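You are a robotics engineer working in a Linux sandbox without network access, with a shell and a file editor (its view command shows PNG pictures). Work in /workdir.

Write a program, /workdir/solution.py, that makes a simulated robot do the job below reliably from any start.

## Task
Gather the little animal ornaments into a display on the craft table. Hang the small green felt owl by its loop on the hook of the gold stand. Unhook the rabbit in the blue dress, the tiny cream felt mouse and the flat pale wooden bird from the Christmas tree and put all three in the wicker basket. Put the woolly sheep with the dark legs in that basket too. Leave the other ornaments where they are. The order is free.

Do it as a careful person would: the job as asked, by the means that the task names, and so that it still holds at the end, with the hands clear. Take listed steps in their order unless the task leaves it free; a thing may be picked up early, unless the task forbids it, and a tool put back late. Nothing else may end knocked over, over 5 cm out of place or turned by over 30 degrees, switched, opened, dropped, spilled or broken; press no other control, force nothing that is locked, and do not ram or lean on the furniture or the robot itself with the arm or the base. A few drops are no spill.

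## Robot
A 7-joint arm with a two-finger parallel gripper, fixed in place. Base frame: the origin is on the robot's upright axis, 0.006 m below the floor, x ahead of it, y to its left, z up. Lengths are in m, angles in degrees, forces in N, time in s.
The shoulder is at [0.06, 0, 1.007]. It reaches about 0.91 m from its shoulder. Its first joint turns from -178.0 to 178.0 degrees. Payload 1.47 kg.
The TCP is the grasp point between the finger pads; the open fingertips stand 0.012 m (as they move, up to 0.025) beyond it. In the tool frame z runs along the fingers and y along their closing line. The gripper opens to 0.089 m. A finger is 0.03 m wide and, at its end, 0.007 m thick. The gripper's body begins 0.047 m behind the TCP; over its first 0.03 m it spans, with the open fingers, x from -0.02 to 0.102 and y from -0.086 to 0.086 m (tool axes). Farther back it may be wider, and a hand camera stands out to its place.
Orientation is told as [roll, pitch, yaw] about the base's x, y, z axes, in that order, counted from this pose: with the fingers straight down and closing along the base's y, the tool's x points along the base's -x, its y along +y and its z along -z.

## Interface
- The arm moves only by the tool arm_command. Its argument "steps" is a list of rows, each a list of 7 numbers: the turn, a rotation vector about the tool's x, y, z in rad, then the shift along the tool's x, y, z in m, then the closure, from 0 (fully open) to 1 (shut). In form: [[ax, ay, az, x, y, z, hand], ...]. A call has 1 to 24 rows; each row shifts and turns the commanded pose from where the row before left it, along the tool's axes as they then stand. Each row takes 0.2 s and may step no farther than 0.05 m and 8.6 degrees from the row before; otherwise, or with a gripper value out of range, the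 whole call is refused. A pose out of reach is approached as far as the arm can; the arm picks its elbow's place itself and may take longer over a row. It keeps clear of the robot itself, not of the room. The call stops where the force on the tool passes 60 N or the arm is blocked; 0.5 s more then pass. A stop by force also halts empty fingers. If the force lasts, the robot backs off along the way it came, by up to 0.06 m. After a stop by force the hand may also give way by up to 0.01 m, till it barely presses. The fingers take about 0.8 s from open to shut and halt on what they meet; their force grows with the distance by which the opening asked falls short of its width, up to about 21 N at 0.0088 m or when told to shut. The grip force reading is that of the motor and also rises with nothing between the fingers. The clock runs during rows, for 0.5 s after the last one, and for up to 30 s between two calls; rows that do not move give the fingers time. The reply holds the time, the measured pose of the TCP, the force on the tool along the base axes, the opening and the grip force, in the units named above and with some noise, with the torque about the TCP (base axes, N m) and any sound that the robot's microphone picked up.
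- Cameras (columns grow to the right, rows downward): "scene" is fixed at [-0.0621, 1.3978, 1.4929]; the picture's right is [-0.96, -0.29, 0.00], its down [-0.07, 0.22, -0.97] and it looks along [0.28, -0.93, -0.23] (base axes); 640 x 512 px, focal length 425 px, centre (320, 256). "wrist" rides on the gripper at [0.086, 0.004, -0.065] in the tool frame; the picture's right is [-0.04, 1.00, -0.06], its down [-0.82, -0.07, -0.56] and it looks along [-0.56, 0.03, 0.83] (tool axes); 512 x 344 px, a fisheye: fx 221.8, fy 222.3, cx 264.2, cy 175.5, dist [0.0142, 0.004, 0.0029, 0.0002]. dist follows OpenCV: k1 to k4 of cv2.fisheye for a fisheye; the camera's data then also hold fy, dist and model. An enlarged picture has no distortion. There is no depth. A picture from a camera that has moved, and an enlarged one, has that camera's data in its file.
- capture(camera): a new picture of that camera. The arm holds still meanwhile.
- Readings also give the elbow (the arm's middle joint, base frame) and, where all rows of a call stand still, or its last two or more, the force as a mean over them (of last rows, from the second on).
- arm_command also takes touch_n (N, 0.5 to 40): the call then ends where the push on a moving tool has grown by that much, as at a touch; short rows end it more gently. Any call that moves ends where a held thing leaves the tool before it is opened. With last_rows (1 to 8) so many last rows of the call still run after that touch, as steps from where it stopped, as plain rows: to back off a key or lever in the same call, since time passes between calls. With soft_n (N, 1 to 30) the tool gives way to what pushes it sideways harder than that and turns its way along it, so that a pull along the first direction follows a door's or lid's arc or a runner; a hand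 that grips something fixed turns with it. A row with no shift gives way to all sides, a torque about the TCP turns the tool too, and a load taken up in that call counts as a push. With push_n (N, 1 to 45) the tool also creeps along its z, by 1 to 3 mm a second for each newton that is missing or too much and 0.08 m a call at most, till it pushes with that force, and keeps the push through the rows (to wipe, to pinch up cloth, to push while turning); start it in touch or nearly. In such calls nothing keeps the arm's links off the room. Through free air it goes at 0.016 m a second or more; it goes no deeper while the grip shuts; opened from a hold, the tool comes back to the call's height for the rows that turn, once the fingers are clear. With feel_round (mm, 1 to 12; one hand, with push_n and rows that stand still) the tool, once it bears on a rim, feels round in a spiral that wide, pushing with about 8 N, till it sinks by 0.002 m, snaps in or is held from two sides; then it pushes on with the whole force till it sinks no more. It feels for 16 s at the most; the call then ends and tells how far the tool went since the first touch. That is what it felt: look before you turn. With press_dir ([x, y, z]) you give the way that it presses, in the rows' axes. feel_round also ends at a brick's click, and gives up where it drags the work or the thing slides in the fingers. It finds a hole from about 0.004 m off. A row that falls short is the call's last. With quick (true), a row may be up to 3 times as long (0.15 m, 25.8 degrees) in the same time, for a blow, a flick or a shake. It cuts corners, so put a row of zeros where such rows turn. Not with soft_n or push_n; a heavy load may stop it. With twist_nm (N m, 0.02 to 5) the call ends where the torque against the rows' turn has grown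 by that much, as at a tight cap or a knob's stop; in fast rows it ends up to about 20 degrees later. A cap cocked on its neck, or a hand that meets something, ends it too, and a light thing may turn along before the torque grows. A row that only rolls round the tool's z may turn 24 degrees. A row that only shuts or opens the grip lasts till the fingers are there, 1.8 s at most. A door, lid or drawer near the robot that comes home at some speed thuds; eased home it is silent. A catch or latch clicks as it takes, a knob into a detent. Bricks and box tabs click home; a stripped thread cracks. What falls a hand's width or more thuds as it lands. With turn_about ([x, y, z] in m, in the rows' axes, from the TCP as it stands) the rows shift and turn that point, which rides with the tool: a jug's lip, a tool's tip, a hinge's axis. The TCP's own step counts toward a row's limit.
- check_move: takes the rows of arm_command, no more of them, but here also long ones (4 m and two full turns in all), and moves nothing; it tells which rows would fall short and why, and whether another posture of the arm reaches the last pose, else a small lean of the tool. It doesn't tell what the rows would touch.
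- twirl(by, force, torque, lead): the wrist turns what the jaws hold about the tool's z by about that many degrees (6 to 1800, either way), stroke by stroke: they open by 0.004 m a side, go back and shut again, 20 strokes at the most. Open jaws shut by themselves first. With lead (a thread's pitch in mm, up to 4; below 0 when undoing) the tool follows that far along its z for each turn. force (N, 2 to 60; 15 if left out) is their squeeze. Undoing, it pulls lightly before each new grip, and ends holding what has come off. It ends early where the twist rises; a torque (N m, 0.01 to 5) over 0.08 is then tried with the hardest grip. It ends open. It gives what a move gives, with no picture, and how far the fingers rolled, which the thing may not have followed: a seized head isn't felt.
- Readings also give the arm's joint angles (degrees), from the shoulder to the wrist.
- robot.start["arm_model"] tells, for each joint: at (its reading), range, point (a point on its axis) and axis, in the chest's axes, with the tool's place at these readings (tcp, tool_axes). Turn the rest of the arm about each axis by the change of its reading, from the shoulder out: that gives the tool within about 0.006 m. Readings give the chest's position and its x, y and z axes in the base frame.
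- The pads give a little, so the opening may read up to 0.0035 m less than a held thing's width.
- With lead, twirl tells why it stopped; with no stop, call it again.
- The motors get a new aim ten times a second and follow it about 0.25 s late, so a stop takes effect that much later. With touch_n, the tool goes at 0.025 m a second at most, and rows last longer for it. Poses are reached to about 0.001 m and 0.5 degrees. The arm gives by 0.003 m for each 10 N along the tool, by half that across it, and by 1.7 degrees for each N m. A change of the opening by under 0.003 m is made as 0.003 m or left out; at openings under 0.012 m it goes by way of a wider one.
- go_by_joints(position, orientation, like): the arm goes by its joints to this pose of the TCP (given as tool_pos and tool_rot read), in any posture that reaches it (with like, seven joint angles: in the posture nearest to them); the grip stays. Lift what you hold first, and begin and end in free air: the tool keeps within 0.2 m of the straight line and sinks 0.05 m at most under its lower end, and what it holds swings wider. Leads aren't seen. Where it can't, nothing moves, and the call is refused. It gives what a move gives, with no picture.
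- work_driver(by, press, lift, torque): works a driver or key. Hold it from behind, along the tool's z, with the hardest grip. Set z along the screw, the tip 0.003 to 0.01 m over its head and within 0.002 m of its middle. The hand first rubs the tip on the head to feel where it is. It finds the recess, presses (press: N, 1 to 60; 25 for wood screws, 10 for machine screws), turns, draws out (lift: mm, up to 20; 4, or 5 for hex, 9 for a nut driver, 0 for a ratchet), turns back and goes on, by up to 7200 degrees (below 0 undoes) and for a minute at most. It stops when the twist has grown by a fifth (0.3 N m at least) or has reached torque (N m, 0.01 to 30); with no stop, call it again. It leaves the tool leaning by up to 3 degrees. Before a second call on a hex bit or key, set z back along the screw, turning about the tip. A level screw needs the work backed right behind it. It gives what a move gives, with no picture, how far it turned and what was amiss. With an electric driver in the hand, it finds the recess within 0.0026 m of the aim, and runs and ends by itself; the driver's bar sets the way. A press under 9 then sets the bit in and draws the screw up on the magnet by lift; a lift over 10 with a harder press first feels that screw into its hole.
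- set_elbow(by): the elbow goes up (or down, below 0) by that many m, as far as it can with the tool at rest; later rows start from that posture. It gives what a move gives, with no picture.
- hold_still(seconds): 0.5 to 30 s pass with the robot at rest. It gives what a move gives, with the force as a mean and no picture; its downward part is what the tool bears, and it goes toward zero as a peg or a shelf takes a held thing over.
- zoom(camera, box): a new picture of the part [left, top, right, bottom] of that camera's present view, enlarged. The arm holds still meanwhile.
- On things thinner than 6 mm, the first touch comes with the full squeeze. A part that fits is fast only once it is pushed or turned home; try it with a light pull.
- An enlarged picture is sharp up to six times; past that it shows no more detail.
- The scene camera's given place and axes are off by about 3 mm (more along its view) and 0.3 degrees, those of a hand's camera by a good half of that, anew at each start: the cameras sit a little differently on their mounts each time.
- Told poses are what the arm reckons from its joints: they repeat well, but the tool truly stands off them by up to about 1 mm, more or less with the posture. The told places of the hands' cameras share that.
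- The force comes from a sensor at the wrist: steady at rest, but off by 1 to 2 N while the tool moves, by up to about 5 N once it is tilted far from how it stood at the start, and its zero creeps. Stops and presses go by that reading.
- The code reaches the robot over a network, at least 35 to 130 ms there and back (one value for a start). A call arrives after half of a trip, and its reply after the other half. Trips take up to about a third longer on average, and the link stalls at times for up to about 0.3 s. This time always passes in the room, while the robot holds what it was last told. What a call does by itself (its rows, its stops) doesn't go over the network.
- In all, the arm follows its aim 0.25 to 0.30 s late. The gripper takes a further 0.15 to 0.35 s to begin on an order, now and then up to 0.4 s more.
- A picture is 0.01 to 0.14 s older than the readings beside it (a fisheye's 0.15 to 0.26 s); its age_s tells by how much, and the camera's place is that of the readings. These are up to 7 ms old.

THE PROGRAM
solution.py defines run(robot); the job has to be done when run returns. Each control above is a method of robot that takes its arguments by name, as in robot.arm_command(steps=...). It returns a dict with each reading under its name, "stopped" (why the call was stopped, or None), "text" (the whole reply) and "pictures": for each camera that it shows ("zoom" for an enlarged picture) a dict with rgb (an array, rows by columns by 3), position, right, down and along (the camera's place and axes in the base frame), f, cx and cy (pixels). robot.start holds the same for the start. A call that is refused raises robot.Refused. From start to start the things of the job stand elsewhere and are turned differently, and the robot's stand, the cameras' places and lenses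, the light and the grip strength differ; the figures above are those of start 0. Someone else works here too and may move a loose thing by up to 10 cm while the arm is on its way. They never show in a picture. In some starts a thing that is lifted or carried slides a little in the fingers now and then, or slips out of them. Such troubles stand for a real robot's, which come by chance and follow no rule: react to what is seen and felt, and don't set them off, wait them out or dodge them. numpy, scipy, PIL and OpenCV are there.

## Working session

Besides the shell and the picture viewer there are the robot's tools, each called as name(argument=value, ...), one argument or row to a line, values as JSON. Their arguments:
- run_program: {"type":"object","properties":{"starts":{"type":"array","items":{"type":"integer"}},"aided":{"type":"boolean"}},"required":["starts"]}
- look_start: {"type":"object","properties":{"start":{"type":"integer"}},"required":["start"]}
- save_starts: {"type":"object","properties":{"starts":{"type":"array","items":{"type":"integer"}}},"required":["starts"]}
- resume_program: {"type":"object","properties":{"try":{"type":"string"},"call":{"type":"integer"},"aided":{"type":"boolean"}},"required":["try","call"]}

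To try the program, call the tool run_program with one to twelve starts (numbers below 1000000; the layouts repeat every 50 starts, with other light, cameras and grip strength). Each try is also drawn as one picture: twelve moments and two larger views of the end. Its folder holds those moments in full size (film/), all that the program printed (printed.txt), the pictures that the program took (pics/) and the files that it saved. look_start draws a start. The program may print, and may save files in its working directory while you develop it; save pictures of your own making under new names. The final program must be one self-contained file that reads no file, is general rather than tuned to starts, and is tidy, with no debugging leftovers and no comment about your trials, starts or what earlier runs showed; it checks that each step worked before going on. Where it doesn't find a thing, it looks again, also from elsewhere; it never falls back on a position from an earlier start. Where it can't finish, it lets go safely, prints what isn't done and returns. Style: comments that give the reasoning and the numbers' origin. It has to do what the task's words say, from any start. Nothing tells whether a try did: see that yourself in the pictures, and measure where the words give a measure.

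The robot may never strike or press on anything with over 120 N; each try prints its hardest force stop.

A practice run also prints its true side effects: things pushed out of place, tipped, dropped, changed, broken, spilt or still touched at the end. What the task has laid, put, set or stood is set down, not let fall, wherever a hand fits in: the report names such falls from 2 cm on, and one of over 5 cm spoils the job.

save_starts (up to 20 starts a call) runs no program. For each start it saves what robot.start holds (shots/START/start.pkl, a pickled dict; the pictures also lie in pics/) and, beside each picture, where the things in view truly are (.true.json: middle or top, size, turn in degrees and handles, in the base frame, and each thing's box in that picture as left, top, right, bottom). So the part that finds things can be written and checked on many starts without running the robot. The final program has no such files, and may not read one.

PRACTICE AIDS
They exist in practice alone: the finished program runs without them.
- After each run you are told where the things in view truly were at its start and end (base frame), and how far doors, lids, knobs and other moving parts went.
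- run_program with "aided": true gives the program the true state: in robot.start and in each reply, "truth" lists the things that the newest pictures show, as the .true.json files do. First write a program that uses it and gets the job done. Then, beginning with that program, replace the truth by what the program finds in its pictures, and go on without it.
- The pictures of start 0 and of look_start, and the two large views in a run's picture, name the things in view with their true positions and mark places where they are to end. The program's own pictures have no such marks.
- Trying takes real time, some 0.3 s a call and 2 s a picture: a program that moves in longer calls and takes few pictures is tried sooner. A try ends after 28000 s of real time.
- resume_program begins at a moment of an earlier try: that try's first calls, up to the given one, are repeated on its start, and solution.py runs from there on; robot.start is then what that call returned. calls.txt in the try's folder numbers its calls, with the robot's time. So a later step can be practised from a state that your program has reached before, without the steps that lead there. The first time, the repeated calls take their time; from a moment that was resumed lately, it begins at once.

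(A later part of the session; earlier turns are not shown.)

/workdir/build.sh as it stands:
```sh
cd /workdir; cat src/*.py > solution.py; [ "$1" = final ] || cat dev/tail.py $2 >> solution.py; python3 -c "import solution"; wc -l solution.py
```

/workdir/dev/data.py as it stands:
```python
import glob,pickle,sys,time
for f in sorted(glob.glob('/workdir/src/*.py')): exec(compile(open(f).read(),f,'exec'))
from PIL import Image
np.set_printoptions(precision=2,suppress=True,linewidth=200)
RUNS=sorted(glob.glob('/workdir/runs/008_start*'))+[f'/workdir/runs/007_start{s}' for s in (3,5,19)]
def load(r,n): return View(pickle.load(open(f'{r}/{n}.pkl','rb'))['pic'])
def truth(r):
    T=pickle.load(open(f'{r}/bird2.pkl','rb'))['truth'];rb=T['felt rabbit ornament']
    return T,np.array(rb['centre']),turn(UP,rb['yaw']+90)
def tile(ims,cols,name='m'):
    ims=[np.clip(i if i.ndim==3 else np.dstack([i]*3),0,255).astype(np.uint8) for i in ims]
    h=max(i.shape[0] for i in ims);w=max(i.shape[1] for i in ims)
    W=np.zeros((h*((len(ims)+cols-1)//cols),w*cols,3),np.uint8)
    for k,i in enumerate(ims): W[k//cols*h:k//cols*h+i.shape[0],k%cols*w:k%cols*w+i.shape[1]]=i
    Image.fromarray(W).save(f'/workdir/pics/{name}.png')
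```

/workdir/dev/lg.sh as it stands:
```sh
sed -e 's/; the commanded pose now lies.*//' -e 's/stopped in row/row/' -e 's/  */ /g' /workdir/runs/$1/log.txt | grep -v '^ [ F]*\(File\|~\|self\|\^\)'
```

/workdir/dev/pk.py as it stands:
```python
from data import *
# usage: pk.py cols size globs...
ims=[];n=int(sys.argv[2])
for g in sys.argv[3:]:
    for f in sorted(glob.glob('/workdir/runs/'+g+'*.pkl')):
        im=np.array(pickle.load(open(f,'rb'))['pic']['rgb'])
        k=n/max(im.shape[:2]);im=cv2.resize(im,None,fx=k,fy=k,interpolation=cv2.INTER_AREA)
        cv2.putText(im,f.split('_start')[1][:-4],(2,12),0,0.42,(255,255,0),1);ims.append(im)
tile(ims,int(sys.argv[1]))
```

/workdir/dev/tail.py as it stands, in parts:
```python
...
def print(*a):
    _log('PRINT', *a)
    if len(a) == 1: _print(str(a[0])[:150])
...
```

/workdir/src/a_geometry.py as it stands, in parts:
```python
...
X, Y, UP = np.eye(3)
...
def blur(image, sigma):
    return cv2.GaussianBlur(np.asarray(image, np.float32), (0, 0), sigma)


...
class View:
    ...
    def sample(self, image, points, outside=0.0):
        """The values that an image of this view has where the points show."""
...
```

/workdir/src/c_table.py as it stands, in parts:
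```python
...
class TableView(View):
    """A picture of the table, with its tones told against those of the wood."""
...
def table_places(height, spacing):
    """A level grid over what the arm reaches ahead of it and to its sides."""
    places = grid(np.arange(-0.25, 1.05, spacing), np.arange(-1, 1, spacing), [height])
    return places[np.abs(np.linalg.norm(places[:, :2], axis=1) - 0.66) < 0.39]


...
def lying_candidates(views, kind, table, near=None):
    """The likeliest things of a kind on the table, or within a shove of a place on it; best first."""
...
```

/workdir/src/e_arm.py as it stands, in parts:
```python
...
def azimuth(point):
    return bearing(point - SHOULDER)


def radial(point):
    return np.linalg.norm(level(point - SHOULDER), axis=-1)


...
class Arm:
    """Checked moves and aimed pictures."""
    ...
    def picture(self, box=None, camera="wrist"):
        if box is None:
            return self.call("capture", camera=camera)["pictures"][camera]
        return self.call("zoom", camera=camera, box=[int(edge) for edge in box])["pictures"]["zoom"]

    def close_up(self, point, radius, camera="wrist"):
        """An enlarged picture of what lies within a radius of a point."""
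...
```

View /workdir/pics/m.png

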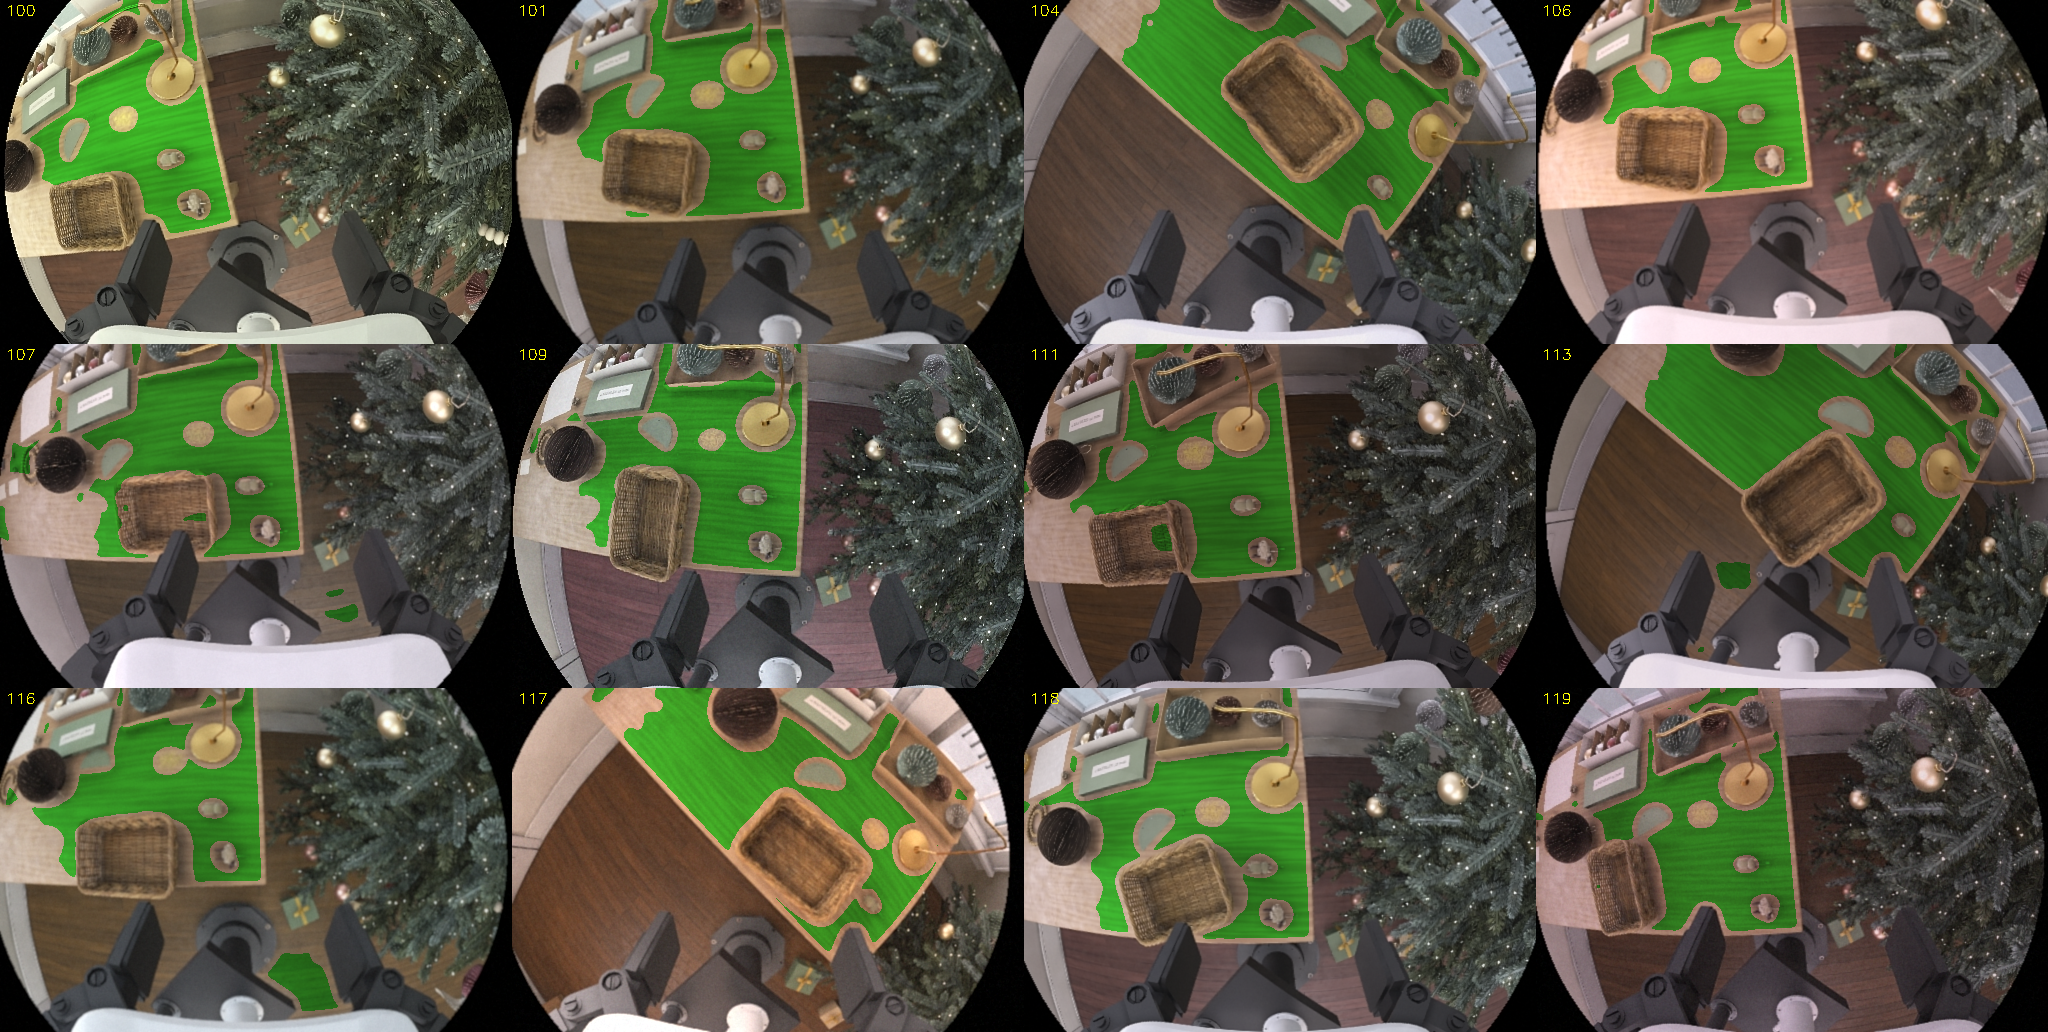

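```bash
cd /workdir/dev; cat > t_end.py <<'E'
from data import *
for r in sorted(glob.glob('/workdir/runs/025*')+glob.glob('/workdir/runs/019*')+glob.glob('/workdir/runs/021*')):
    d=pickle.load(open(sorted(glob.glob(r+'/*survey_table*'))[0],'rb'));v=TableView(d['pic'])
    T=pickle.load(open(sorted(glob.glob(r+'/*survey_t*'))[4],'rb'))['truth']
    places=table_places(0.75,0.01);bare=v.sample(blur(v.wood,4),places)>0.9
    c=lying_candidates([v],'foot',0.75)
    m=T.get('felt rabbit ornament',{}).get('centre',[0,0,0])
    print(r[14:],np.round([np.percentile([azimuth(p) for p in places[bare]],1),azimuth(c[0].middle),azimuth(np.array(m))]),radial(np.array(m)).round(2),[round(f.likeness,2) for f in c],np.round(c[0].middle-T['ornament display stand']['centre'],3)[:2])
E
python3 t_end.py
```

```text
Traceback (most recent call last):
  File "/workdir/dev/t_end.py", line 8, in <module>
    print(r[14:],np.round([np.percentile([azimuth(p) for p in places[bare]],1),azimuth(c[0].middle),azimuth(np.array(m))]),radial(np.array(m)).round(2),[round(f.likeness,2) for f in c],np.round(c[0].middle-T['ornament display stand']['centre'],3)[:2])
                                                                                                                                                                                                              ~^^^^^^^^^^^^^^^^^^^^^^^^^^
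KeyError: 'ornament display stand'
```

```bash
cd /workdir; for s in 111 119 117; do echo == $s; sh dev/lg.sh 025_start$s | sed -n '/PRINT taken bird/,$p' | grep -E 'unhook|draw|take|PRINT|Hanging kind|face_tree.*stop' | head -34 | cut -c1-200; done
```

```text
== 111
PRINT taken bird 79 97 23
 FIT Hanging kind=rabbit knot=[ 0.535 -0.266 1.643] plate_yaw=155.86 loop_yaw=29.48 body=0.47 loop=0.65
132 unhook:1151 t241 [ 0.44 -0.284 1.558] [ 56 -48 -48 76 -9 46 -27] [-0.4 0.5 -0.4] 0.0748 0.0
133 unhook:1153 t245 [ 0.527 -0.268 1.556] [ 70 -41 -60 69 -9 40 -28] [-0.8 0.6 -0.1] 0.0748 0.1
134 take:726 t248 [ 0.527 -0.27 1.556] [ 70 -41 -60 69 -8 40 -28] [ 0.3 -2.6 0.5] 0.0232 21.2
135 take:727 t249 [ 0.528 -0.267 1.556] [ 70 -41 -60 69 -9 40 -28] [-0.7 0.4 0.2] 0.0224 22.3
136 unhook:1157 t251 [ 0.527 -0.269 1.57 ] [ 74 -39 -63 63 -8 43 -28] [-0.3 0.3 -2. ] 0.0224 23.1
137 draw:1172 t254 [ 0.484 -0.294 1.57 ] [ 67 -42 -58 65 -8 47 -29] [-0.6 0.1 -0.7] 0.022 22.1
138 draw:1172 t255 [ 0.479 -0.295 1.57 ] [ 66 -42 -57 65 -8 48 -29] [-0.1 -0.4 0. ] 0.022 22.3 row 3: TOUCH
139 draw:1176 t256 [ 0.48 -0.295 1.572] [ 67 -42 -58 64 -8 48 -29] [ 0. 0.1 -0.6] 0.022 22.3
140 draw:1172 t257 [ 0.472 -0.298 1.572] [ 66 -43 -57 64 -8 48 -30] [-0.9 0. -0.5] 0.022 22.8 row 4: TOUCH
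141 draw:1176 t258 [ 0.473 -0.298 1.574] [ 66 -42 -57 64 -8 49 -30] [-1. 0.3 -0.3] 0.022 21.8
142 draw:1172 t259 [ 0.468 -0.299 1.573] [ 65 -42 -56 64 -8 49 -29] [-0.6 0.4 -0.1] 0.022 22.6 row 3: TOUCH
143 draw:1176 t260 [ 0.467 -0.298 1.575] [ 66 -42 -57 63 -8 50 -29] [-1.2 -0.2 -2.5] 0.022 22.7
144 draw:1172 t261 [ 0.465 -0.298 1.575] [ 65 -42 -56 64 -7 50 -29] [-0.5 0. -0.3] 0.022 22.6 row 3: TOUCH
145 draw:1176 t262 [ 0.467 -0.298 1.577] [ 66 -42 -57 62 -7 50 -29] [-0.8 0.7 -0.9] 0.022 22.6
146 draw:1172 t263 [ 0.457 -0.3 1.578] [ 64 -42 -56 63 -7 51 -29] [-0.4 0. -0.2] 0.022 22.3 row 4: TOUCH
147 draw:1176 t264 [ 0.46 -0.3 1.579] [ 65 -42 -56 63 -7 50 -30] [-1. 0. -3.] 0.022 22.6
148 unhook:1159 t268 [ 0.526 -0.267 1.571] [ 73 -39 -62 64 -7 42 -29] [-1.6 1.9 0.3] 0.0216 21.9
149 unhook:1160 t269 [ 0.527 -0.265 1.562] [ 70 -40 -60 69 -7 40 -29] [ 1.9 3.5 10. ] 0.0212 21.8
150 unhook:1163 t271 [ 0.526 -0.265 1.562] [ 70 -40 -60 69 -7 39 -29] [-0.7 0.5 -0.3] 0.0392 0.0
151 unhook:1163 t273 [ 0.526 -0.265 1.562] [ 70 -40 -60 69 -7 39 -29] [-0.6 0.6 -0.2] 0.0572 0.1
152 unhook:1163 t274 [ 0.526 -0.265 1.562] [ 70 -40 -60 69 -7 39 -29] [-0.7 0.4 -0.2] 0.0752 0.0
PRINT The rabbit: the arm fell short of a pose.
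PRINT On the way back: the arm fell short of a pose.
 FIT Hanging kind=rabbit knot=[ 0.542 -0.28 1.637] plate_yaw=73.83 loop_yaw=44.29 body=-0.05 loop=0.31
 FIT Hanging kind=rabbit knot=[ 0.515 -0.249 1.641] plate_yaw=239.31 loop_yaw=173.86 body=0.07 loop=0.29
 FIT Hanging kind=rabbit knot=[ 0.579 -0.238 1.643] plate_yaw=263.73 loop_yaw=30.22 body=0.49 loop=0.65
206 unhook:1151 t344 [ 0.484 -0.263 1.558] [ 51 -31 -61 70 26 49 -46] [-0.8 0.3 0. ] 0.0752 0.1
207 unhook:1153 t348 [ 0.558 -0.244 1.557] [ 72 -26 -78 63 25 45 -46] [-0.8 -1. 0.1] 0.0752 0.1 row 18: TOUCH
PRINT The rabbit: the hand met a twig.
 FIT Hanging kind=rabbit knot=[ 0.576 -0.236 1.643] plate_yaw=325.31 loop_yaw=28.45 body=0.41 loop=0.79
233 unhook:1151 t392 [ 0.482 -0.264 1.556] [ 63 -44 -54 72 -4 46 -32] [-0.6 0. -0.3] 0.0752 0.1
234 unhook:1153 t396 [ 0.549 -0.243 1.556] [ 76 -39 -64 66 -4 42 -32] [-1.1 0.1 -0.3] 0.0752 0.2 row 17: TOUCH
== 119
PRINT taken bird 78 87 20
 FIT Hanging kind=rabbit knot=[ 0.532 -0.22 1.639] plate_yaw=199.97 loop_yaw=38.08 body=0.39 loop=0.73
132 unhook:1151 t252 [ 0.436 -0.246 1.554] [ 54 -49 -45 81 -6 46 -28] [ 0.9 0.3 -0.1] 0.0749 0.0
133 unhook:1153 t256 [ 0.524 -0.222 1.553] [ 67 -42 -55 76 -7 39 -28] [-0.5 0.4 0. ] 0.0749 0.1
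134 take:726 t258 [ 0.524 -0.223 1.553] [ 67 -42 -55 76 -7 39 -28] [ 0.5 -1.6 3. ] 0.0236 23.0
135 take:727 t259 [ 0.524 -0.223 1.553] [ 67 -42 -55 76 -7 39 -28] [ 0.6 -1.8 3.5] 0.022 24.1
136 unhook:1157 t261 [ 0.525 -0.222 1.565] [ 69 -40 -56 71 -6 41 -28] [-0.5 0.5 0.4] 0.0196 23.3
137 draw:1172 t264 [ 0.486 -0.253 1.565] [ 64 -44 -53 71 -6 46 -29] [ 0.2 -0.3 0.1] 0.0193 24.1
138 draw:1172 t266 [ 0.484 -0.253 1.565] [ 64 -44 -53 71 -6 46 -29] [0.2 0. 0. ] 0.0193 23.8 row 2: TOUCH
139 draw:1176 t266 [ 0.485 -0.252 1.566] [ 64 -43 -53 71 -6 46 -29] [ 0.6 -0.7 0.5] 0.0193 23.8
140 draw:1172 t267 [ 0.485 -0.252 1.566] [ 64 -44 -53 71 -6 46 -29] [ 0. 0.5 -0.3] 0.0193 23.9 row 2: TOUCH
141 draw:1176 t268 [ 0.485 -0.25 1.565] [ 64 -44 -53 72 -6 45 -29] [ 0.4 -1.3 1.2] 0.0193 23.7
142 draw:1172 t269 [ 0.485 -0.25 1.565] [ 64 -44 -53 72 -6 45 -29] [-0.2 0.3 -0.2] 0.0193 24.0 row 2: TOUCH
143 draw:1176 t270 [ 0.485 -0.248 1.565] [ 63 -44 -52 72 -6 45 -29] [ 0.9 -1.6 0.9] 0.0193 23.6
144 draw:1172 t271 [ 0.485 -0.247 1.565] [ 63 -43 -52 72 -6 45 -29] [ 0.3 -0.1 0.2] 0.0193 24.2 row 2: TOUCH
145 draw:1176 t272 [ 0.485 -0.246 1.566] [ 64 -43 -52 72 -6 45 -29] [ 0.2 -1.1 1. ] 0.0193 23.7
146 draw:1172 t273 [ 0.485 -0.245 1.566] [ 64 -43 -52 72 -6 45 -29] [-0.6 0.8 0.3] 0.0196 24.4 row 2: TOUCH
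147 draw:1176 t274 [ 0.485 -0.244 1.566] [ 63 -43 -52 72 -6 45 -29] [ 0.2 -0.7 0.4] 0.0196 24.1
148 unhook:1159 t277 [ 0.524 -0.221 1.566] [ 69 -40 -56 71 -5 41 -28] [-0.6 0.7 0.1] 0.0193 24.4
149 unhook:1160 t278 [ 0.524 -0.221 1.558] [ 67 -41 -55 75 -6 39 -28] [ 3.2 2.2 12.3] 0.0187 24.2
150 unhook:1163 t280 [ 0.524 -0.221 1.558] [ 67 -41 -55 75 -6 39 -29] [-0.3 0.5 0.3] 0.0376 0.1
151 unhook:1163 t282 [ 0.524 -0.221 1.558] [ 67 -41 -55 75 -6 39 -29] [-0.2 0.4 0.5] 0.0563 0.0
152 unhook:1163 t284 [ 0.524 -0.221 1.558] [ 67 -41 -55 75 -6 39 -29] [-0.3 0.4 0.5] 0.0743 0.0
PRINT The rabbit: its loop did not come off the twig.
 FIT Hanging kind=rabbit knot=[ 0.55 -0.192 1.638] plate_yaw=333.57 loop_yaw=45.6 body=0.34 loop=0.47
178 unhook:1151 t329 [ 0.457 -0.223 1.553] [ 60 -50 -45 80 -9 46 -27] [-0.6 0.3 0.1] 0.0743 0.1
179 unhook:1153 t334 [ 0.541 -0.196 1.553] [ 72 -42 -56 74 -8 40 -28] [-1.4 -1.1 0.5] 0.0743 0.1
180 take:726 t336 [ 0.541 -0.194 1.554] [ 73 -42 -56 74 -8 40 -28] [-0.7 0.4 4.1] 0.022 22.4
181 take:727 t337 [ 0.542 -0.193 1.554] [ 72 -42 -56 74 -8 39 -28] [0.1 1.5 5.2] 0.0193 24.1
182 unhook:1157 t338 [ 0.542 -0.194 1.562] [ 75 -41 -57 70 -8 42 -28] [-2.4 3.7 -2.3] 0.0193 23.5
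183 draw:1172 t339 [ 0.539 -0.197 1.563] [ 74 -41 -57 70 -7 42 -28] [-2.1 0.9 -0.3] 0.0193 23.3 row 3: TOUCH
184 draw:1176 t340 [ 0.539 -0.198 1.564] [ 75 -41 -57 69 -7 43 -28] [-8.1 2.7 -4.4] 0.0193 23.5
185 draw:1172 t341 [ 0.539 -0.198 1.566] [ 75 -41 -57 70 -8 42 -28] [-3.7 2.3 0.7] 0.018 23.6 row 1: TOUCH
186 draw:1176 t342 [ 0.541 -0.197 1.566] [ 76 -40 -58 69 -8 43 -29] [-4.7 3. -4.4] 0.0167 24.3
== 117
PRINT taken bird 83 112 26
 FIT Hanging kind=rabbit knot=[ 0.262 -0.557 1.642] plate_yaw=56.58 loop_yaw=166.59 body=0.52 loop=0.53
132 unhook:1151 t245 [ 0.177 -0.507 1.557] [ 36 -56 -46 68 -36 49 -18] [ 0.4 -0.3 0.4] 0.0749 0.1
133 unhook:1153 t250 [ 0.255 -0.553 1.555] [ 52 -51 -58 57 -37 45 -20] [ 0.8 -0.8 0.7] 0.0749 0.1
134 take:726 t252 [ 0.254 -0.552 1.558] [ 52 -50 -58 56 -37 45 -20] [ 0.4 -2.5 7.7] 0.0252 25.5
135 take:727 t253 [ 0.254 -0.552 1.558] [ 52 -50 -58 56 -37 46 -20] [ 0.5 -2.1 7.4] 0.0252 25.5
136 unhook:1157 t254 [ 0.257 -0.553 1.566] [ 55 -48 -59 51 -36 48 -21] [ 0.7 -0.5 0.3] 0.0257 25.8
137 draw:1172 t256 [ 0.235 -0.549 1.566] [ 51 -50 -57 53 -36 48 -21] [ 0.2 -1.1 0.4] 0.0223 20.8 row 7: TOUCH
138 draw:1176 t257 [ 0.235 -0.55 1.566] [ 52 -50 -57 53 -36 48 -22] [ 0.5 -0.7 0.3] 0.0216 25.5
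139 draw:1172 t259 [ 0.207 -0.543 1.567] [ 48 -51 -54 54 -35 50 -22] [ 1.2 -1.9 1.2] 0.0216 24.7
140 draw:1172 t260 [ 0.203 -0.541 1.567] [ 47 -51 -54 55 -34 51 -22] [ 0.6 -0.7 0. ] 0.0216 25.1 row 3: TOUCH
141 draw:1176 t261 [ 0.204 -0.542 1.566] [ 46 -51 -54 55 -34 51 -22] [ 0.4 -2.7 1.2] 0.0216 24.6
142 draw:1172 t262 [ 0.205 -0.541 1.566] [ 46 -51 -54 55 -34 50 -22] [ 0.8 -1.4 0.8] 0.0216 24.5 row 2: TOUCH
143 draw:1176 t263 [ 0.205 -0.541 1.565] [ 46 -51 -54 56 -34 50 -21] [ 0.5 -3.7 2.5] 0.0216 24.9
144 draw:1172 t264 [ 0.2 -0.537 1.564] [ 44 -52 -53 58 -34 50 -21] [ 0.2 -0.9 0.7] 0.0221 26.6 row 4: TOUCH
145 draw:1176 t265 [ 0.2 -0.537 1.564] [ 44 -52 -53 58 -34 49 -21] [ 1.9 -5.9 5.4] 0.0223 27.2
146 draw:1172 t266 [ 0.201 -0.536 1.564] [ 44 -52 -53 59 -34 49 -20] [-0.2 -2.3 2.3] 0.0228 28.2 row 2: TOUCH
147 draw:1176 t267 [ 0.202 -0.537 1.565] [ 44 -52 -53 58 -34 50 -22] [ 0.1 -0.9 0.2] 0.0233 28.4
148 draw:1172 t268 [ 0.201 -0.537 1.565] [ 44 -52 -53 58 -34 50 -22] [ 0.5 -1. 0.5] 0.0233 27.5 row 2: TOUCH
149 draw:1176 t269 [ 0.203 -0.536 1.565] [ 44 -52 -53 58 -34 49 -21] [ 1.1 -2.8 5.2] 0.0223 27.6
150 unhook:1159 t272 [ 0.256 -0.553 1.567] [ 55 -48 -60 51 -35 47 -21] [ 0.4 -0.8 0.5] 0.0211 22.8
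151 unhook:1160 t273 [ 0.256 -0.551 1.563] [ 52 -49 -59 56 -35 45 -20] [ 4. -5.1 16. ] 0.0204 21.7
152 unhook:1163 t275 [ 0.257 -0.551 1.56 ] [ 51 -50 -59 57 -35 44 -20] [-0.4 4.6 -2.4] 0.042 5.7
153 unhook:1163 t277 [ 0.261 -0.55 1.56 ] [ 52 -49 -59 56 -35 45 -21] [ 3.8 3.4 -6.6] 0.0569 0.0
154 unhook:1163 t279 [ 0.264 -0.547 1.558] [ 52 -49 -59 57 -36 45 -22] [ 2.9 3.2 -3. ] 0.0756 0.1
PRINT The rabbit: the arm fell short of a pose.
PRINT On the way back: the arm fell short of a pose.
 FIT Hanging kind=rabbit knot=[ 0.289 -0.569 1.623] plate_yaw=302.16 loop_yaw=14.93 body=-0.01 loop=0.31
 FIT Hanging kind=rabbit knot=[ 0.271 -0.568 1.65 ] plate_yaw=35.08 loop_yaw=92.87 body=0.01 loop=0.2
 FIT Hanging kind=rabbit knot=[ 0.117 -0.587 1.418] plate_yaw=115.93 loop_yaw=12.2 body=0.31 loop=0.23
 FIT Hanging kind=rabbit knot=[ 0.117 -0.589 1.418] plate_yaw=273.35 loop_yaw=11.96 body=0.27 loop=0.25
PRINT The rabbit: the basket was not seen on the table.
PRINT The rabbit: the basket was not seen on the table.
332 take:726 t537 [ 0.534 -0.024 0.795] [ 24 18 -27 127 14 37 -94] [-0.3 -0.6 0.2] 0.0257 27.6 row 1: the held thing left the tool; the commanded pose is now the measured one
```

```bash
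cd /workdir; for s in 100 101 104 106 109 113 118; do echo == $s; sh dev/lg.sh 025_start$s | grep -E 'draw|unhook:115[37]|Hanging kind' | cut -c1-125; done; cat > dev/x6.py <<'E'

def _run(robot):
    arm = Arm(robot); arm.closure = 1.0
    p = arm.position + 0.09 * UP
    arm.close_up(p, 0.14, 'scene'); arm.picture([150, 0, 380, 180])
    for k in range(6):
        r = robot.arm_command(steps=[[0, 0, 0, 0, 0, -0.001, 1]] + [[0] * 6 + [1]] * 2)
        print('f', r['ft_force'], r['ft_torque'])
    arm.close_up(p, 0.14, 'scene'); arm.picture([150, 0, 380, 180])
E
sh build.sh dev dev/x6.py
```

```text
== 100
 FIT Hanging kind=mouse knot=[ 0.559 -0.042 1.525] plate_yaw=59.7 loop_yaw=1.89 body=0.67 loop=0.8
67 unhook:1153 t111 [ 0.55 -0.043 1.5 ] [ 26 -29 -24 106 -19 11 8] [0. 0.4 0.7] 0.0453 0.1
70 unhook:1157 t116 [ 0.551 -0.042 1.514] [ 27 -28 -24 103 -18 13 7] [-0.2 0.2 0.5] 0.0124 22.0
71 draw:1172 t118 [ 0.502 -0.043 1.514] [ 23 -36 -19 108 -20 16 8] [0.1 0.4 0.5] 0.0124 21.9
72 draw:1172 t121 [ 0.452 -0.045 1.514] [ 20 -44 -16 113 -21 20 8] [-0.1 0.4 0.4] 0.0124 21.9
 FIT Hanging kind=bird knot=[ 0.524 -0.062 1.395] plate_yaw=215.81 loop_yaw=4.73 body=0.9 loop=0.89
100 unhook:1153 t187 [ 0.517 -0.06 1.379] [-26 -38 7 128 -58 -1 63] [-0.7 -0.2 1.4] 0.0549 0.0
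103 unhook:1157 t192 [ 0.517 -0.058 1.394] [-21 -38 6 126 -56 2 60] [-0.1 0.6 0.8] 0.0047 20.1
104 draw:1172 t195 [ 0.467 -0.063 1.394] [-13 -47 -1 133 -54 7 53] [0. 0.5 0.5] 0.0047 20.1
105 draw:1172 t198 [ 0.42 -0.046 1.394] [ -6 -57 -2 137 -52 15 50] [0. 0.5 0.4] 0.0047 20.1
 FIT Hanging kind=rabbit knot=[ 0.587 -0.121 1.642] plate_yaw=207.31 loop_yaw=46.77 body=0.42 loop=0.75
133 unhook:1153 t254 [ 0.581 -0.126 1.556] [ 84 -39 -61 70 -3 40 -31] [0.1 0.4 0.7] 0.0747 0.1
136 unhook:1157 t259 [ 0.581 -0.125 1.569] [ 87 -37 -63 65 -3 43 -30] [ 0.9 -0.4 -0.2] 0.022 22.0
137 draw:1172 t262 [ 0.545 -0.161 1.57 ] [ 80 -40 -58 66 -3 47 -32] [0.3 0.8 0.7] 0.022 21.4
138 draw:1172 t264 [ 0.501 -0.184 1.569] [ 72 -44 -52 69 -2 50 -32] [0.3 0.5 0.7] 0.022 21.4
== 101
 FIT Hanging kind=mouse knot=[ 0.624 -0.144 1.511] plate_yaw=-15.96 loop_yaw=170.81 body=0.69 loop=0.57
67 unhook:1153 t114 [ 0.616 -0.144 1.486] [ 33 -16 -41 96 -18 6 8] [ 0.2 -1.9 -0.6] 0.0447 0.1
70 unhook:1157 t119 [ 0.615 -0.143 1.5 ] [ 37 -16 -44 93 -21 9 10] [ 0.3 -2.2 -0.7] 0.0123 22.1
71 draw:1172 t122 [ 0.566 -0.135 1.499] [ 26 -24 -32 101 -29 10 16] [ 0.6 -2. -0.9] 0.0123 21.8
72 draw:1172 t124 [ 0.518 -0.127 1.499] [ 20 -33 -26 107 -32 13 18] [ 0.4 -2.1 -0.9] 0.0123 22.1
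 FIT Hanging kind=bird knot=[ 0.587 -0.158 1.38 ] plate_yaw=214.28 loop_yaw=171.67 body=0.91 loop=0.64
100 unhook:1153 t192 [ 0.579 -0.154 1.367] [ 26 -28 -32 113 -103 23 88] [ 0.2 -1.7 -1.2] 0.0549 0.0
103 unhook:1157 t196 [ 0.58 -0.154 1.379] [ 26 -27 -32 112 -100 23 85] [ 0.2 -1.5 -1.2] 0.0048 20.8
104 draw:1172 t199 [ 0.531 -0.147 1.379] [ 24 -37 -28 120 -98 28 80] [ 0.3 -1.8 -1.2] 0.0048 20.2
105 draw:1172 t202 [ 0.487 -0.125 1.379] [ 21 -46 -21 127 -94 32 76] [ 0.2 -1.8 -1.1] 0.0048 20.3
 FIT Hanging kind=rabbit knot=[ 0.642 -0.227 1.63 ] plate_yaw=225.57 loop_yaw=34.18 body=0.49 loop=0.54
133 unhook:1153 t257 [ 0.635 -0.23 1.544] [ 97 -39 -80 58 5 35 -42] [-0.1 -2.3 0.2] 0.0747 0.1
136 unhook:1157 t262 [ 0.633 -0.23 1.557] [101 -38 -83 52 4 38 -41] [ 0. -2. -0.5] 0.0207 17.7
137 draw:1172 t265 [ 0.593 -0.258 1.557] [ 90 -39 -76 57 6 40 -42] [ 0.2 -2.2 -0.2] 0.0204 18.0
138 draw:1172 t268 [ 0.545 -0.274 1.558] [ 78 -41 -67 64 8 41 -43] [-0.2 -2.1 -0.1] 0.0204 17.0
== 104
 FIT Hanging kind=mouse knot=[ 0.295 -0.48 1.527] plate_yaw=148.27 loop_yaw=123.17 body=0.68 loop=0.54
67 unhook:1153 t105 [ 0.292 -0.474 1.502] [ 6 -34 -47 96 -62 22 35] [ 0.5 0.1 -0.1] 0.0445 0.0
70 unhook:1157 t110 [ 0.29 -0.473 1.516] [ 7 -34 -47 93 -60 24 32] [ 0.8 -0.1 -0.5] 0.0128 27.6
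71 draw:1172 t113 [ 0.263 -0.431 1.516] [ -1 -41 -38 100 -62 28 34] [ 0.9 -0.4 -0.2] 0.0128 27.9
72 draw:1172 t116 [ 0.236 -0.39 1.516] [ -5 -48 -30 105 -63 33 34] [ 0.5 -0.1 -0.2] 0.0128 28.0
 FIT Hanging kind=bird knot=[ 0.259 -0.466 1.397] plate_yaw=168.64 loop_yaw=136.55 body=0.94 loop=0.87
100 unhook:1153 t181 [ 0.256 -0.46 1.382] [ -6 -47 -41 119 -100 27 70] [ 0.7 -0.1 -0.2] 0.0547 0.1
103 unhook:1157 t186 [ 0.256 -0.458 1.395] [ -5 -46 -40 117 -98 27 67] [ 0.8 -0.2 -0.3] 0.0049 25.9
104 draw:1172 t189 [ 0.22 -0.423 1.396] [-11 -55 -35 123 -93 30 61] [ 0.6 0. -0.1] 0.0049 26.2
105 draw:1172 t192 [ 0.199 -0.378 1.396] [-15 -62 -28 130 -87 33 56] [ 0.8 -0.3 -0.4] 0.0049 25.8
 FIT Hanging kind=rabbit knot=[ 0.253 -0.554 1.653] plate_yaw=249.08 loop_yaw=174.48 body=0.58 loop=0.35
133 unhook:1153 t246 [ 0.244 -0.549 1.569] [ 51 -50 -57 56 -37 45 -20] [ 0.8 -0.3 -0.5] 0.0749 0.0
136 unhook:1157 t250 [ 0.248 -0.549 1.577] [ 54 -49 -58 52 -37 46 -20] [ 0.9 -0.1 -0.9] 0.0252 25.7
137 draw:1172 t253 [ 0.198 -0.545 1.577] [ 48 -51 -54 53 -35 50 -22] [ 0.9 0. -0.7] 0.0252 25.3
138 draw:1172 t256 [ 0.155 -0.52 1.577] [ 40 -55 -47 59 -36 52 -21] [ 0.9 -0.4 -0.8] 0.0252 25.8
== 106
 FIT Hanging kind=mouse knot=[ 0.618 -0.097 1.527] plate_yaw=335.21 loop_yaw=8.15 body=0.68 loop=0.71
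67 unhook:1153 t109 [ 0.611 -0.098 1.504] [ 65 -30 -56 92 -19 15 -6] [ 0.1 -0.8 -0.4] 0.0454 0.0
70 unhook:1157 t113 [ 0.61 -0.098 1.514] [ 66 -29 -56 89 -18 17 -7] [ 0. -0.9 -0.5] 0.0133 28.1
71 draw:1172 t116 [ 0.561 -0.105 1.514] [ 55 -36 -45 97 -21 18 -4] [ 0.1 -0.9 -0.7] 0.0133 27.8
72 draw:1172 t119 [ 0.512 -0.112 1.515] [ 48 -43 -38 102 -25 22 -2] [ 0.5 -0.9 -0.7] 0.0133 27.6
 FIT Hanging kind=bird knot=[ 0.582 -0.114 1.397] plate_yaw=218.22 loop_yaw=3.32 body=0.84 loop=0.74
100 unhook:1153 t180 [ 0.574 -0.112 1.384] [ 20 -28 -28 113 -96 13 83] [ 0.2 -0.8 -0.4] 0.0547 0.0
103 unhook:1157 t184 [ 0.574 -0.111 1.396] [ 20 -27 -28 112 -92 14 79] [ 0.3 -0.5 -0.7] 0.0047 26.5
104 draw:1172 t187 [ 0.525 -0.114 1.396] [ 18 -37 -25 120 -88 16 73] [ 0.8 -0.4 -0.6] 0.0047 26.2
105 draw:1172 t190 [ 0.477 -0.098 1.396] [ 18 -47 -20 127 -84 22 67] [ 0.6 -0.3 -0.2] 0.0047 26.3
 FIT Hanging kind=rabbit knot=[ 0.64 -0.178 1.645] plate_yaw=320.99 loop_yaw=40.31 body=0.53 loop=0.83
133 unhook:1153 t242 [ 0.632 -0.181 1.559] [ 97 -34 -81 58 12 36 -43] [ 0.1 -1. -0.5] 0.0749 0.0
136 unhook:1157 t248 [ 0.634 -0.182 1.571] [103 -34 -85 52 11 39 -42] [ 0.3 -0.6 -0.6] 0.022 24.0
137 draw:1172 t251 [ 0.595 -0.215 1.571] [ 92 -36 -78 56 13 42 -44] [ 0.2 -0.9 -0.6] 0.022 24.4
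138 draw:1172 t254 [ 0.549 -0.234 1.571] [ 78 -37 -69 62 15 44 -44] [ 0.3 -0.6 -0.6] 0.022 24.4
== 109
 FIT Hanging kind=mouse knot=[ 0.522 -0.165 1.515] plate_yaw=340.94 loop_yaw=167.87 body=0.64 loop=0.83
67 unhook:1153 t106 [ 0.514 -0.163 1.492] [ 22 -34 -31 107 -38 13 20] [ 4.5 -2.1 -2.5] 0.0456 0.0
70 unhook:1157 t110 [ 0.513 -0.163 1.503] [ 23 -33 -30 105 -37 15 19] [ 4.6 -2.1 -2.7] 0.0125 26.1
71 draw:1172 t113 [ 0.466 -0.153 1.503] [ 19 -41 -25 110 -38 18 20] [ 4.8 -2. -2.3] 0.0125 25.8
72 draw:1172 t116 [ 0.417 -0.142 1.503] [ 17 -50 -21 115 -40 24 21] [ 4.6 -2.3 -2.8] 0.0125 26.2
 FIT Hanging kind=bird knot=[ 0.482 -0.176 1.384] plate_yaw=208.52 loop_yaw=175.41 body=0.9 loop=0.96
100 unhook:1153 t179 [ 0.475 -0.173 1.371] [-10 -40 -14 128 -83 6 74] [ 3.9 -1.8 -2.2] 0.0547 0.0
103 unhook:1157 t184 [ 0.475 -0.173 1.383] [ -8 -40 -15 126 -79 8 69] [ 4.2 -1.6 -2.5] 0.0048 24.5
104 draw:1172 t187 [ 0.425 -0.169 1.383] [ -4 -51 -17 133 -73 13 59] [ 4. -1.6 -2.5] 0.0048 24.5
105 draw:1172 t190 [ 0.381 -0.146 1.383] [ -1 -62 -14 138 -67 21 53] [ 3.5 -2.3 -2.2] 0.0048 24.3
 FIT Hanging kind=rabbit knot=[ 0.535 -0.249 1.633] plate_yaw=159.09 loop_yaw=29.62 body=0.38 loop=0.73
133 unhook:1153 t242 [ 0.528 -0.251 1.547] [ 70 -44 -57 73 -13 40 -26] [ 4.6 -2.5 -2.5] 0.0751 0.1
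136 unhook:1157 t246 [ 0.528 -0.25 1.559] [ 72 -42 -58 70 -12 42 -25] [ 4.8 -2. -3. ] 0.0221 26.3
137 draw:1172 t249 [ 0.485 -0.275 1.559] [ 66 -45 -54 70 -12 46 -27] [ 4.3 -2.6 -3. ] 0.0221 25.8
138 draw:1172 t252 [ 0.436 -0.285 1.559] [ 59 -49 -48 74 -11 49 -27] [ 4.6 -2.4 -2.8] 0.0221 25.7
== 113
 FIT Hanging kind=mouse knot=[ 0.324 -0.475 1.525] plate_yaw=40.99 loop_yaw=116.1 body=0.51 loop=0.6
69 unhook:1153 t101 [ 0.32 -0.468 1.499] [-12 -24 -37 95 -61 19 45] [ 1.4 -0.3 0. ] 0.0456 0.1
72 unhook:1157 t105 [ 0.322 -0.468 1.513] [-10 -22 -38 92 -59 21 42] [ 1. -0.4 -0.1] 0.0127 24.5
73 draw:1172 t108 [ 0.299 -0.422 1.513] [-15 -31 -29 99 -63 26 45] [ 1.3 -0.6 -0.2] 0.0127 24.9
74 draw:1172 t111 [ 0.278 -0.379 1.513] [-17 -39 -23 105 -66 31 46] [ 1.2 -0.3 -0.3] 0.0127 24.8
 FIT Hanging kind=bird knot=[ 0.286 -0.46 1.395] plate_yaw=173.49 loop_yaw=136.96 body=0.96 loop=0.87
102 unhook:1153 t174 [ 0.284 -0.453 1.381] [ -9 -41 -39 117 -99 22 74] [ 1. -0.2 -0.3] 0.0548 0.0
105 unhook:1157 t179 [ 0.284 -0.452 1.392] [ -9 -41 -39 116 -96 22 70] [ 1.5 -0.5 -0.4] 0.0049 22.8
106 draw:1172 t181 [ 0.247 -0.418 1.393] [-14 -50 -34 123 -92 25 64] [ 1.1 -0.6 0. ] 0.0049 23.2
107 draw:1172 t184 [ 0.226 -0.374 1.392] [-17 -59 -28 130 -87 30 59] [ 1.4 -0.5 -0.3] 0.0049 23.0
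 FIT Hanging kind=rabbit knot=[ 0.288 -0.555 1.642] plate_yaw=339.51 loop_yaw=-2.05 body=0.51 loop=0.64
135 unhook:1153 t237 [ 0.281 -0.552 1.557] [ 55 -51 -59 56 -35 43 -22] [ 1.8 -0.3 -0.2] 0.0748 0.1
138 unhook:1157 t241 [ 0.282 -0.552 1.567] [ 58 -49 -60 52 -35 44 -22] [ 0.8 -0.4 0.3] 0.0265 21.9
139 draw:1172 t244 [ 0.231 -0.55 1.567] [ 52 -51 -56 53 -33 48 -24] [ 0.9 -0.2 -0.3] 0.0265 21.0
140 draw:1172 t246 [ 0.187 -0.527 1.567] [ 44 -55 -49 59 -34 50 -22] [ 1.1 -0.1 -0.4] 0.0265 21.3
== 118
 FIT Hanging kind=mouse knot=[ 0.54 -0.203 1.515] plate_yaw=236.52 loop_yaw=173.41 body=0.65 loop=0.76
67 unhook:1153 t106 [ 0.532 -0.202 1.49 ] [ 39 -36 -44 102 -30 14 5] [ 0.4 -0.4 -0.1] 0.0451 0.0
70 unhook:1157 t110 [ 0.532 -0.202 1.504] [ 40 -35 -44 99 -29 16 4] [ 0.4 0. -0.3] 0.012 28.3
71 draw:1172 t113 [ 0.483 -0.196 1.503] [ 33 -42 -37 105 -31 19 5] [ 0.3 -0.2 -0.6] 0.012 27.8
72 draw:1172 t115 [ 0.434 -0.19 1.504] [ 29 -50 -32 110 -33 24 6] [ 0.3 0. -0.4] 0.012 28.4
 FIT Hanging kind=bird knot=[ 0.503 -0.217 1.386] plate_yaw=211.01 loop_yaw=-5.51 body=0.9 loop=0.92
100 unhook:1153 t178 [ 0.496 -0.212 1.372] [ 1 -35 -26 121 -92 6 78] [ 0.2 -0.1 -0.5] 0.0547 0.0
103 unhook:1157 t183 [ 0.496 -0.213 1.385] [ 2 -35 -26 120 -87 7 72] [ 0.2 0. -0.5] 0.0048 26.6
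104 draw:1172 t186 [ 0.447 -0.209 1.385] [ 3 -46 -26 127 -80 10 61] [ 0.1 0.2 -0.9] 0.0048 26.2
105 draw:1172 t188 [ 0.403 -0.186 1.385] [ 4 -57 -23 134 -75 18 54] [ 0.4 -0.3 -0.6] 0.0048 26.2
 FIT Hanging kind=rabbit knot=[ 0.558 -0.288 1.634] plate_yaw=270.99 loop_yaw=31.93 body=0.4 loop=0.74
133 unhook:1153 t243 [ 0.55 -0.29 1.549] [ 81 -45 -63 62 -20 43 -25] [ 0. -0.2 -0.5] 0.0749 0.0
136 unhook:1157 t248 [ 0.551 -0.287 1.56 ] [ 84 -43 -64 58 -19 45 -25] [ 0.1 0.1 -0.6] 0.0211 24.9
137 draw:1172 t251 [ 0.508 -0.314 1.56 ] [ 77 -46 -59 60 -18 48 -27] [ 0.1 0. -0.9] 0.0211 25.2
138 draw:1172 t254 [ 0.46 -0.323 1.559] [ 68 -49 -53 65 -17 51 -27] [-0.1 0. -0.6] 0.0211 24.6
1385 solution.py
```

resume_program(
  try="025_start119",
  call=137,
  aided=true,
)

```text
start 119: the program ran to its end; ended at 273 s after 12 calls; force stops 0; side effects: rabbit is still touched; picture: runs/026_start119/film.png
truly, at the start (base frame, m): felt owl ornament middle [0.334, 0.381, 0.778], turned 46.0 degrees; display stand hook top [0.444, 0.563, 1.067], turned -120.0 degrees; wooden bird ornament middle [0.476, -0.156, 1.396], turned -45.0 degrees; wicker basket middle [0.019, 0.642, 0.812], turned 55.0 degrees; felt rabbit ornament middle [0.535, -0.218, 1.595], turned -45.0 degrees; felt mouse ornament middle [0.512, -0.139, 1.522], turned -45.0 degrees; felt sheep ornament middle [0.27, 0.276, 0.777], turned 49.0 degrees; large lace bow middle [0.386, -0.259, 1.131], turned -45.0 degrees; teal paper honeycomb ball middle [0.638, 0.065, 1.308], turned -45.0 degrees; large ribbon bow middle [0.41, -0.338, 1.244], turned -45.0 degrees; pink paper honeycomb drop middle [0.447, -0.33, 1.069], turned -45.0 degrees; bauble middle [0.648, 0.227, 1.048], turned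 -45.0 degrees
truly, at the end (base frame, m): felt owl ornament middle [0.334, 0.381, 0.778], turned 46.0 degrees; display stand hook top [0.444, 0.563, 1.067], turned -120.0 degrees; wooden bird ornament middle [-0.021, 0.584, 0.804], turned 64.0 degrees; wicker basket middle [0.019, 0.642, 0.812], turned 55.0 degrees; felt rabbit ornament middle [0.5, -0.237, 1.61], turned -35.0 degrees; felt mouse ornament middle [0.02, 0.687, 0.785], turned -169.0 degrees; felt sheep ornament middle [0.004, 0.63, 0.785], turned 60.0 degrees; felt bird ornament middle [0.583, -0.204, 1.715], turned -45.0 degrees; small bead garland middle [0.651, -0.24, 1.49]; mint bauble middle [0.597, -0.099, 1.59], turned -45.0 degrees; mottled silver bauble middle [0.618, -0.369, 1.477], turned -45.0 degrees; small gold bauble middle [0.629, -0.267, 1.749], turned -45.0 degrees; knitted skate ornament middle [0.474, -0.386, 1.33], turned -45.0 degrees; olive bauble middle [0.781, -0.263, 1.612], turned -45.0 degrees; felt dove ornament middle [0.599, -0.096, 1.814], turned -45.0 degrees; pompom ornament middle [0.721, -0.43, 1.686], turned -45.0 degrees
truly, parts that move: green fold-out ornament cover turns from 0 (shut) to 355 (open) degrees: -0 at the start, -0 to -0 on the way, -0 at the end; right table drawer slides from 0 (shut) to 320 (open) mm: 0 at the start, 0 to 0 on the way, 0 at the end
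```

```bash
cd /workdir; r=$(ls runs | tail -1); echo $r; sh dev/lg.sh $r | cut -c1-200; cd dev; python3 pk.py 3 640 "$r/"
```

```text
026_start119
5 _run:1383 t266 [ 0.485 -0.254 1.565] [ 64 -44 -53 71 -6 46 -29] [1.4 0.1 1. ] 0.0193 24.5
PRINT f [1.4, 0.1, 1.0] [0.05, 0.14, -0.15]
6 _run:1383 t267 [ 0.484 -0.254 1.566] [ 64 -43 -53 71 -6 46 -29] [ 2. -1.4 0. ] 0.0193 24.3
PRINT f [2.0, -1.4, 0.0] [0.16, 0.17, -0.12]
7 _run:1383 t269 [ 0.483 -0.254 1.566] [ 64 -43 -53 71 -6 46 -29] [ 2.7 -1.5 1.2] 0.0193 23.9
PRINT f [2.7, -1.5, 1.2] [0.21, 0.22, -0.19]
8 _run:1383 t270 [ 0.482 -0.254 1.566] [ 64 -43 -53 71 -6 46 -29] [ 3. -1.1 1.4] 0.0193 23.9
PRINT f [3.0, -1.1, 1.4] [0.16, 0.24, -0.15]
9 _run:1383 t271 [ 0.482 -0.254 1.566] [ 64 -44 -53 71 -6 46 -29] [ 2.9 -1.1 1.6] 0.0193 24.2
PRINT f [2.9, -1.1, 1.6] [0.15, 0.24, -0.16]
10 _run:1383 t272 [ 0.481 -0.254 1.566] [ 64 -44 -53 71 -6 46 -29] [ 2.8 -1.7 1.6] 0.0193 23.6
PRINT f [2.8, -1.7, 1.6] [0.2, 0.25, -0.17]
```

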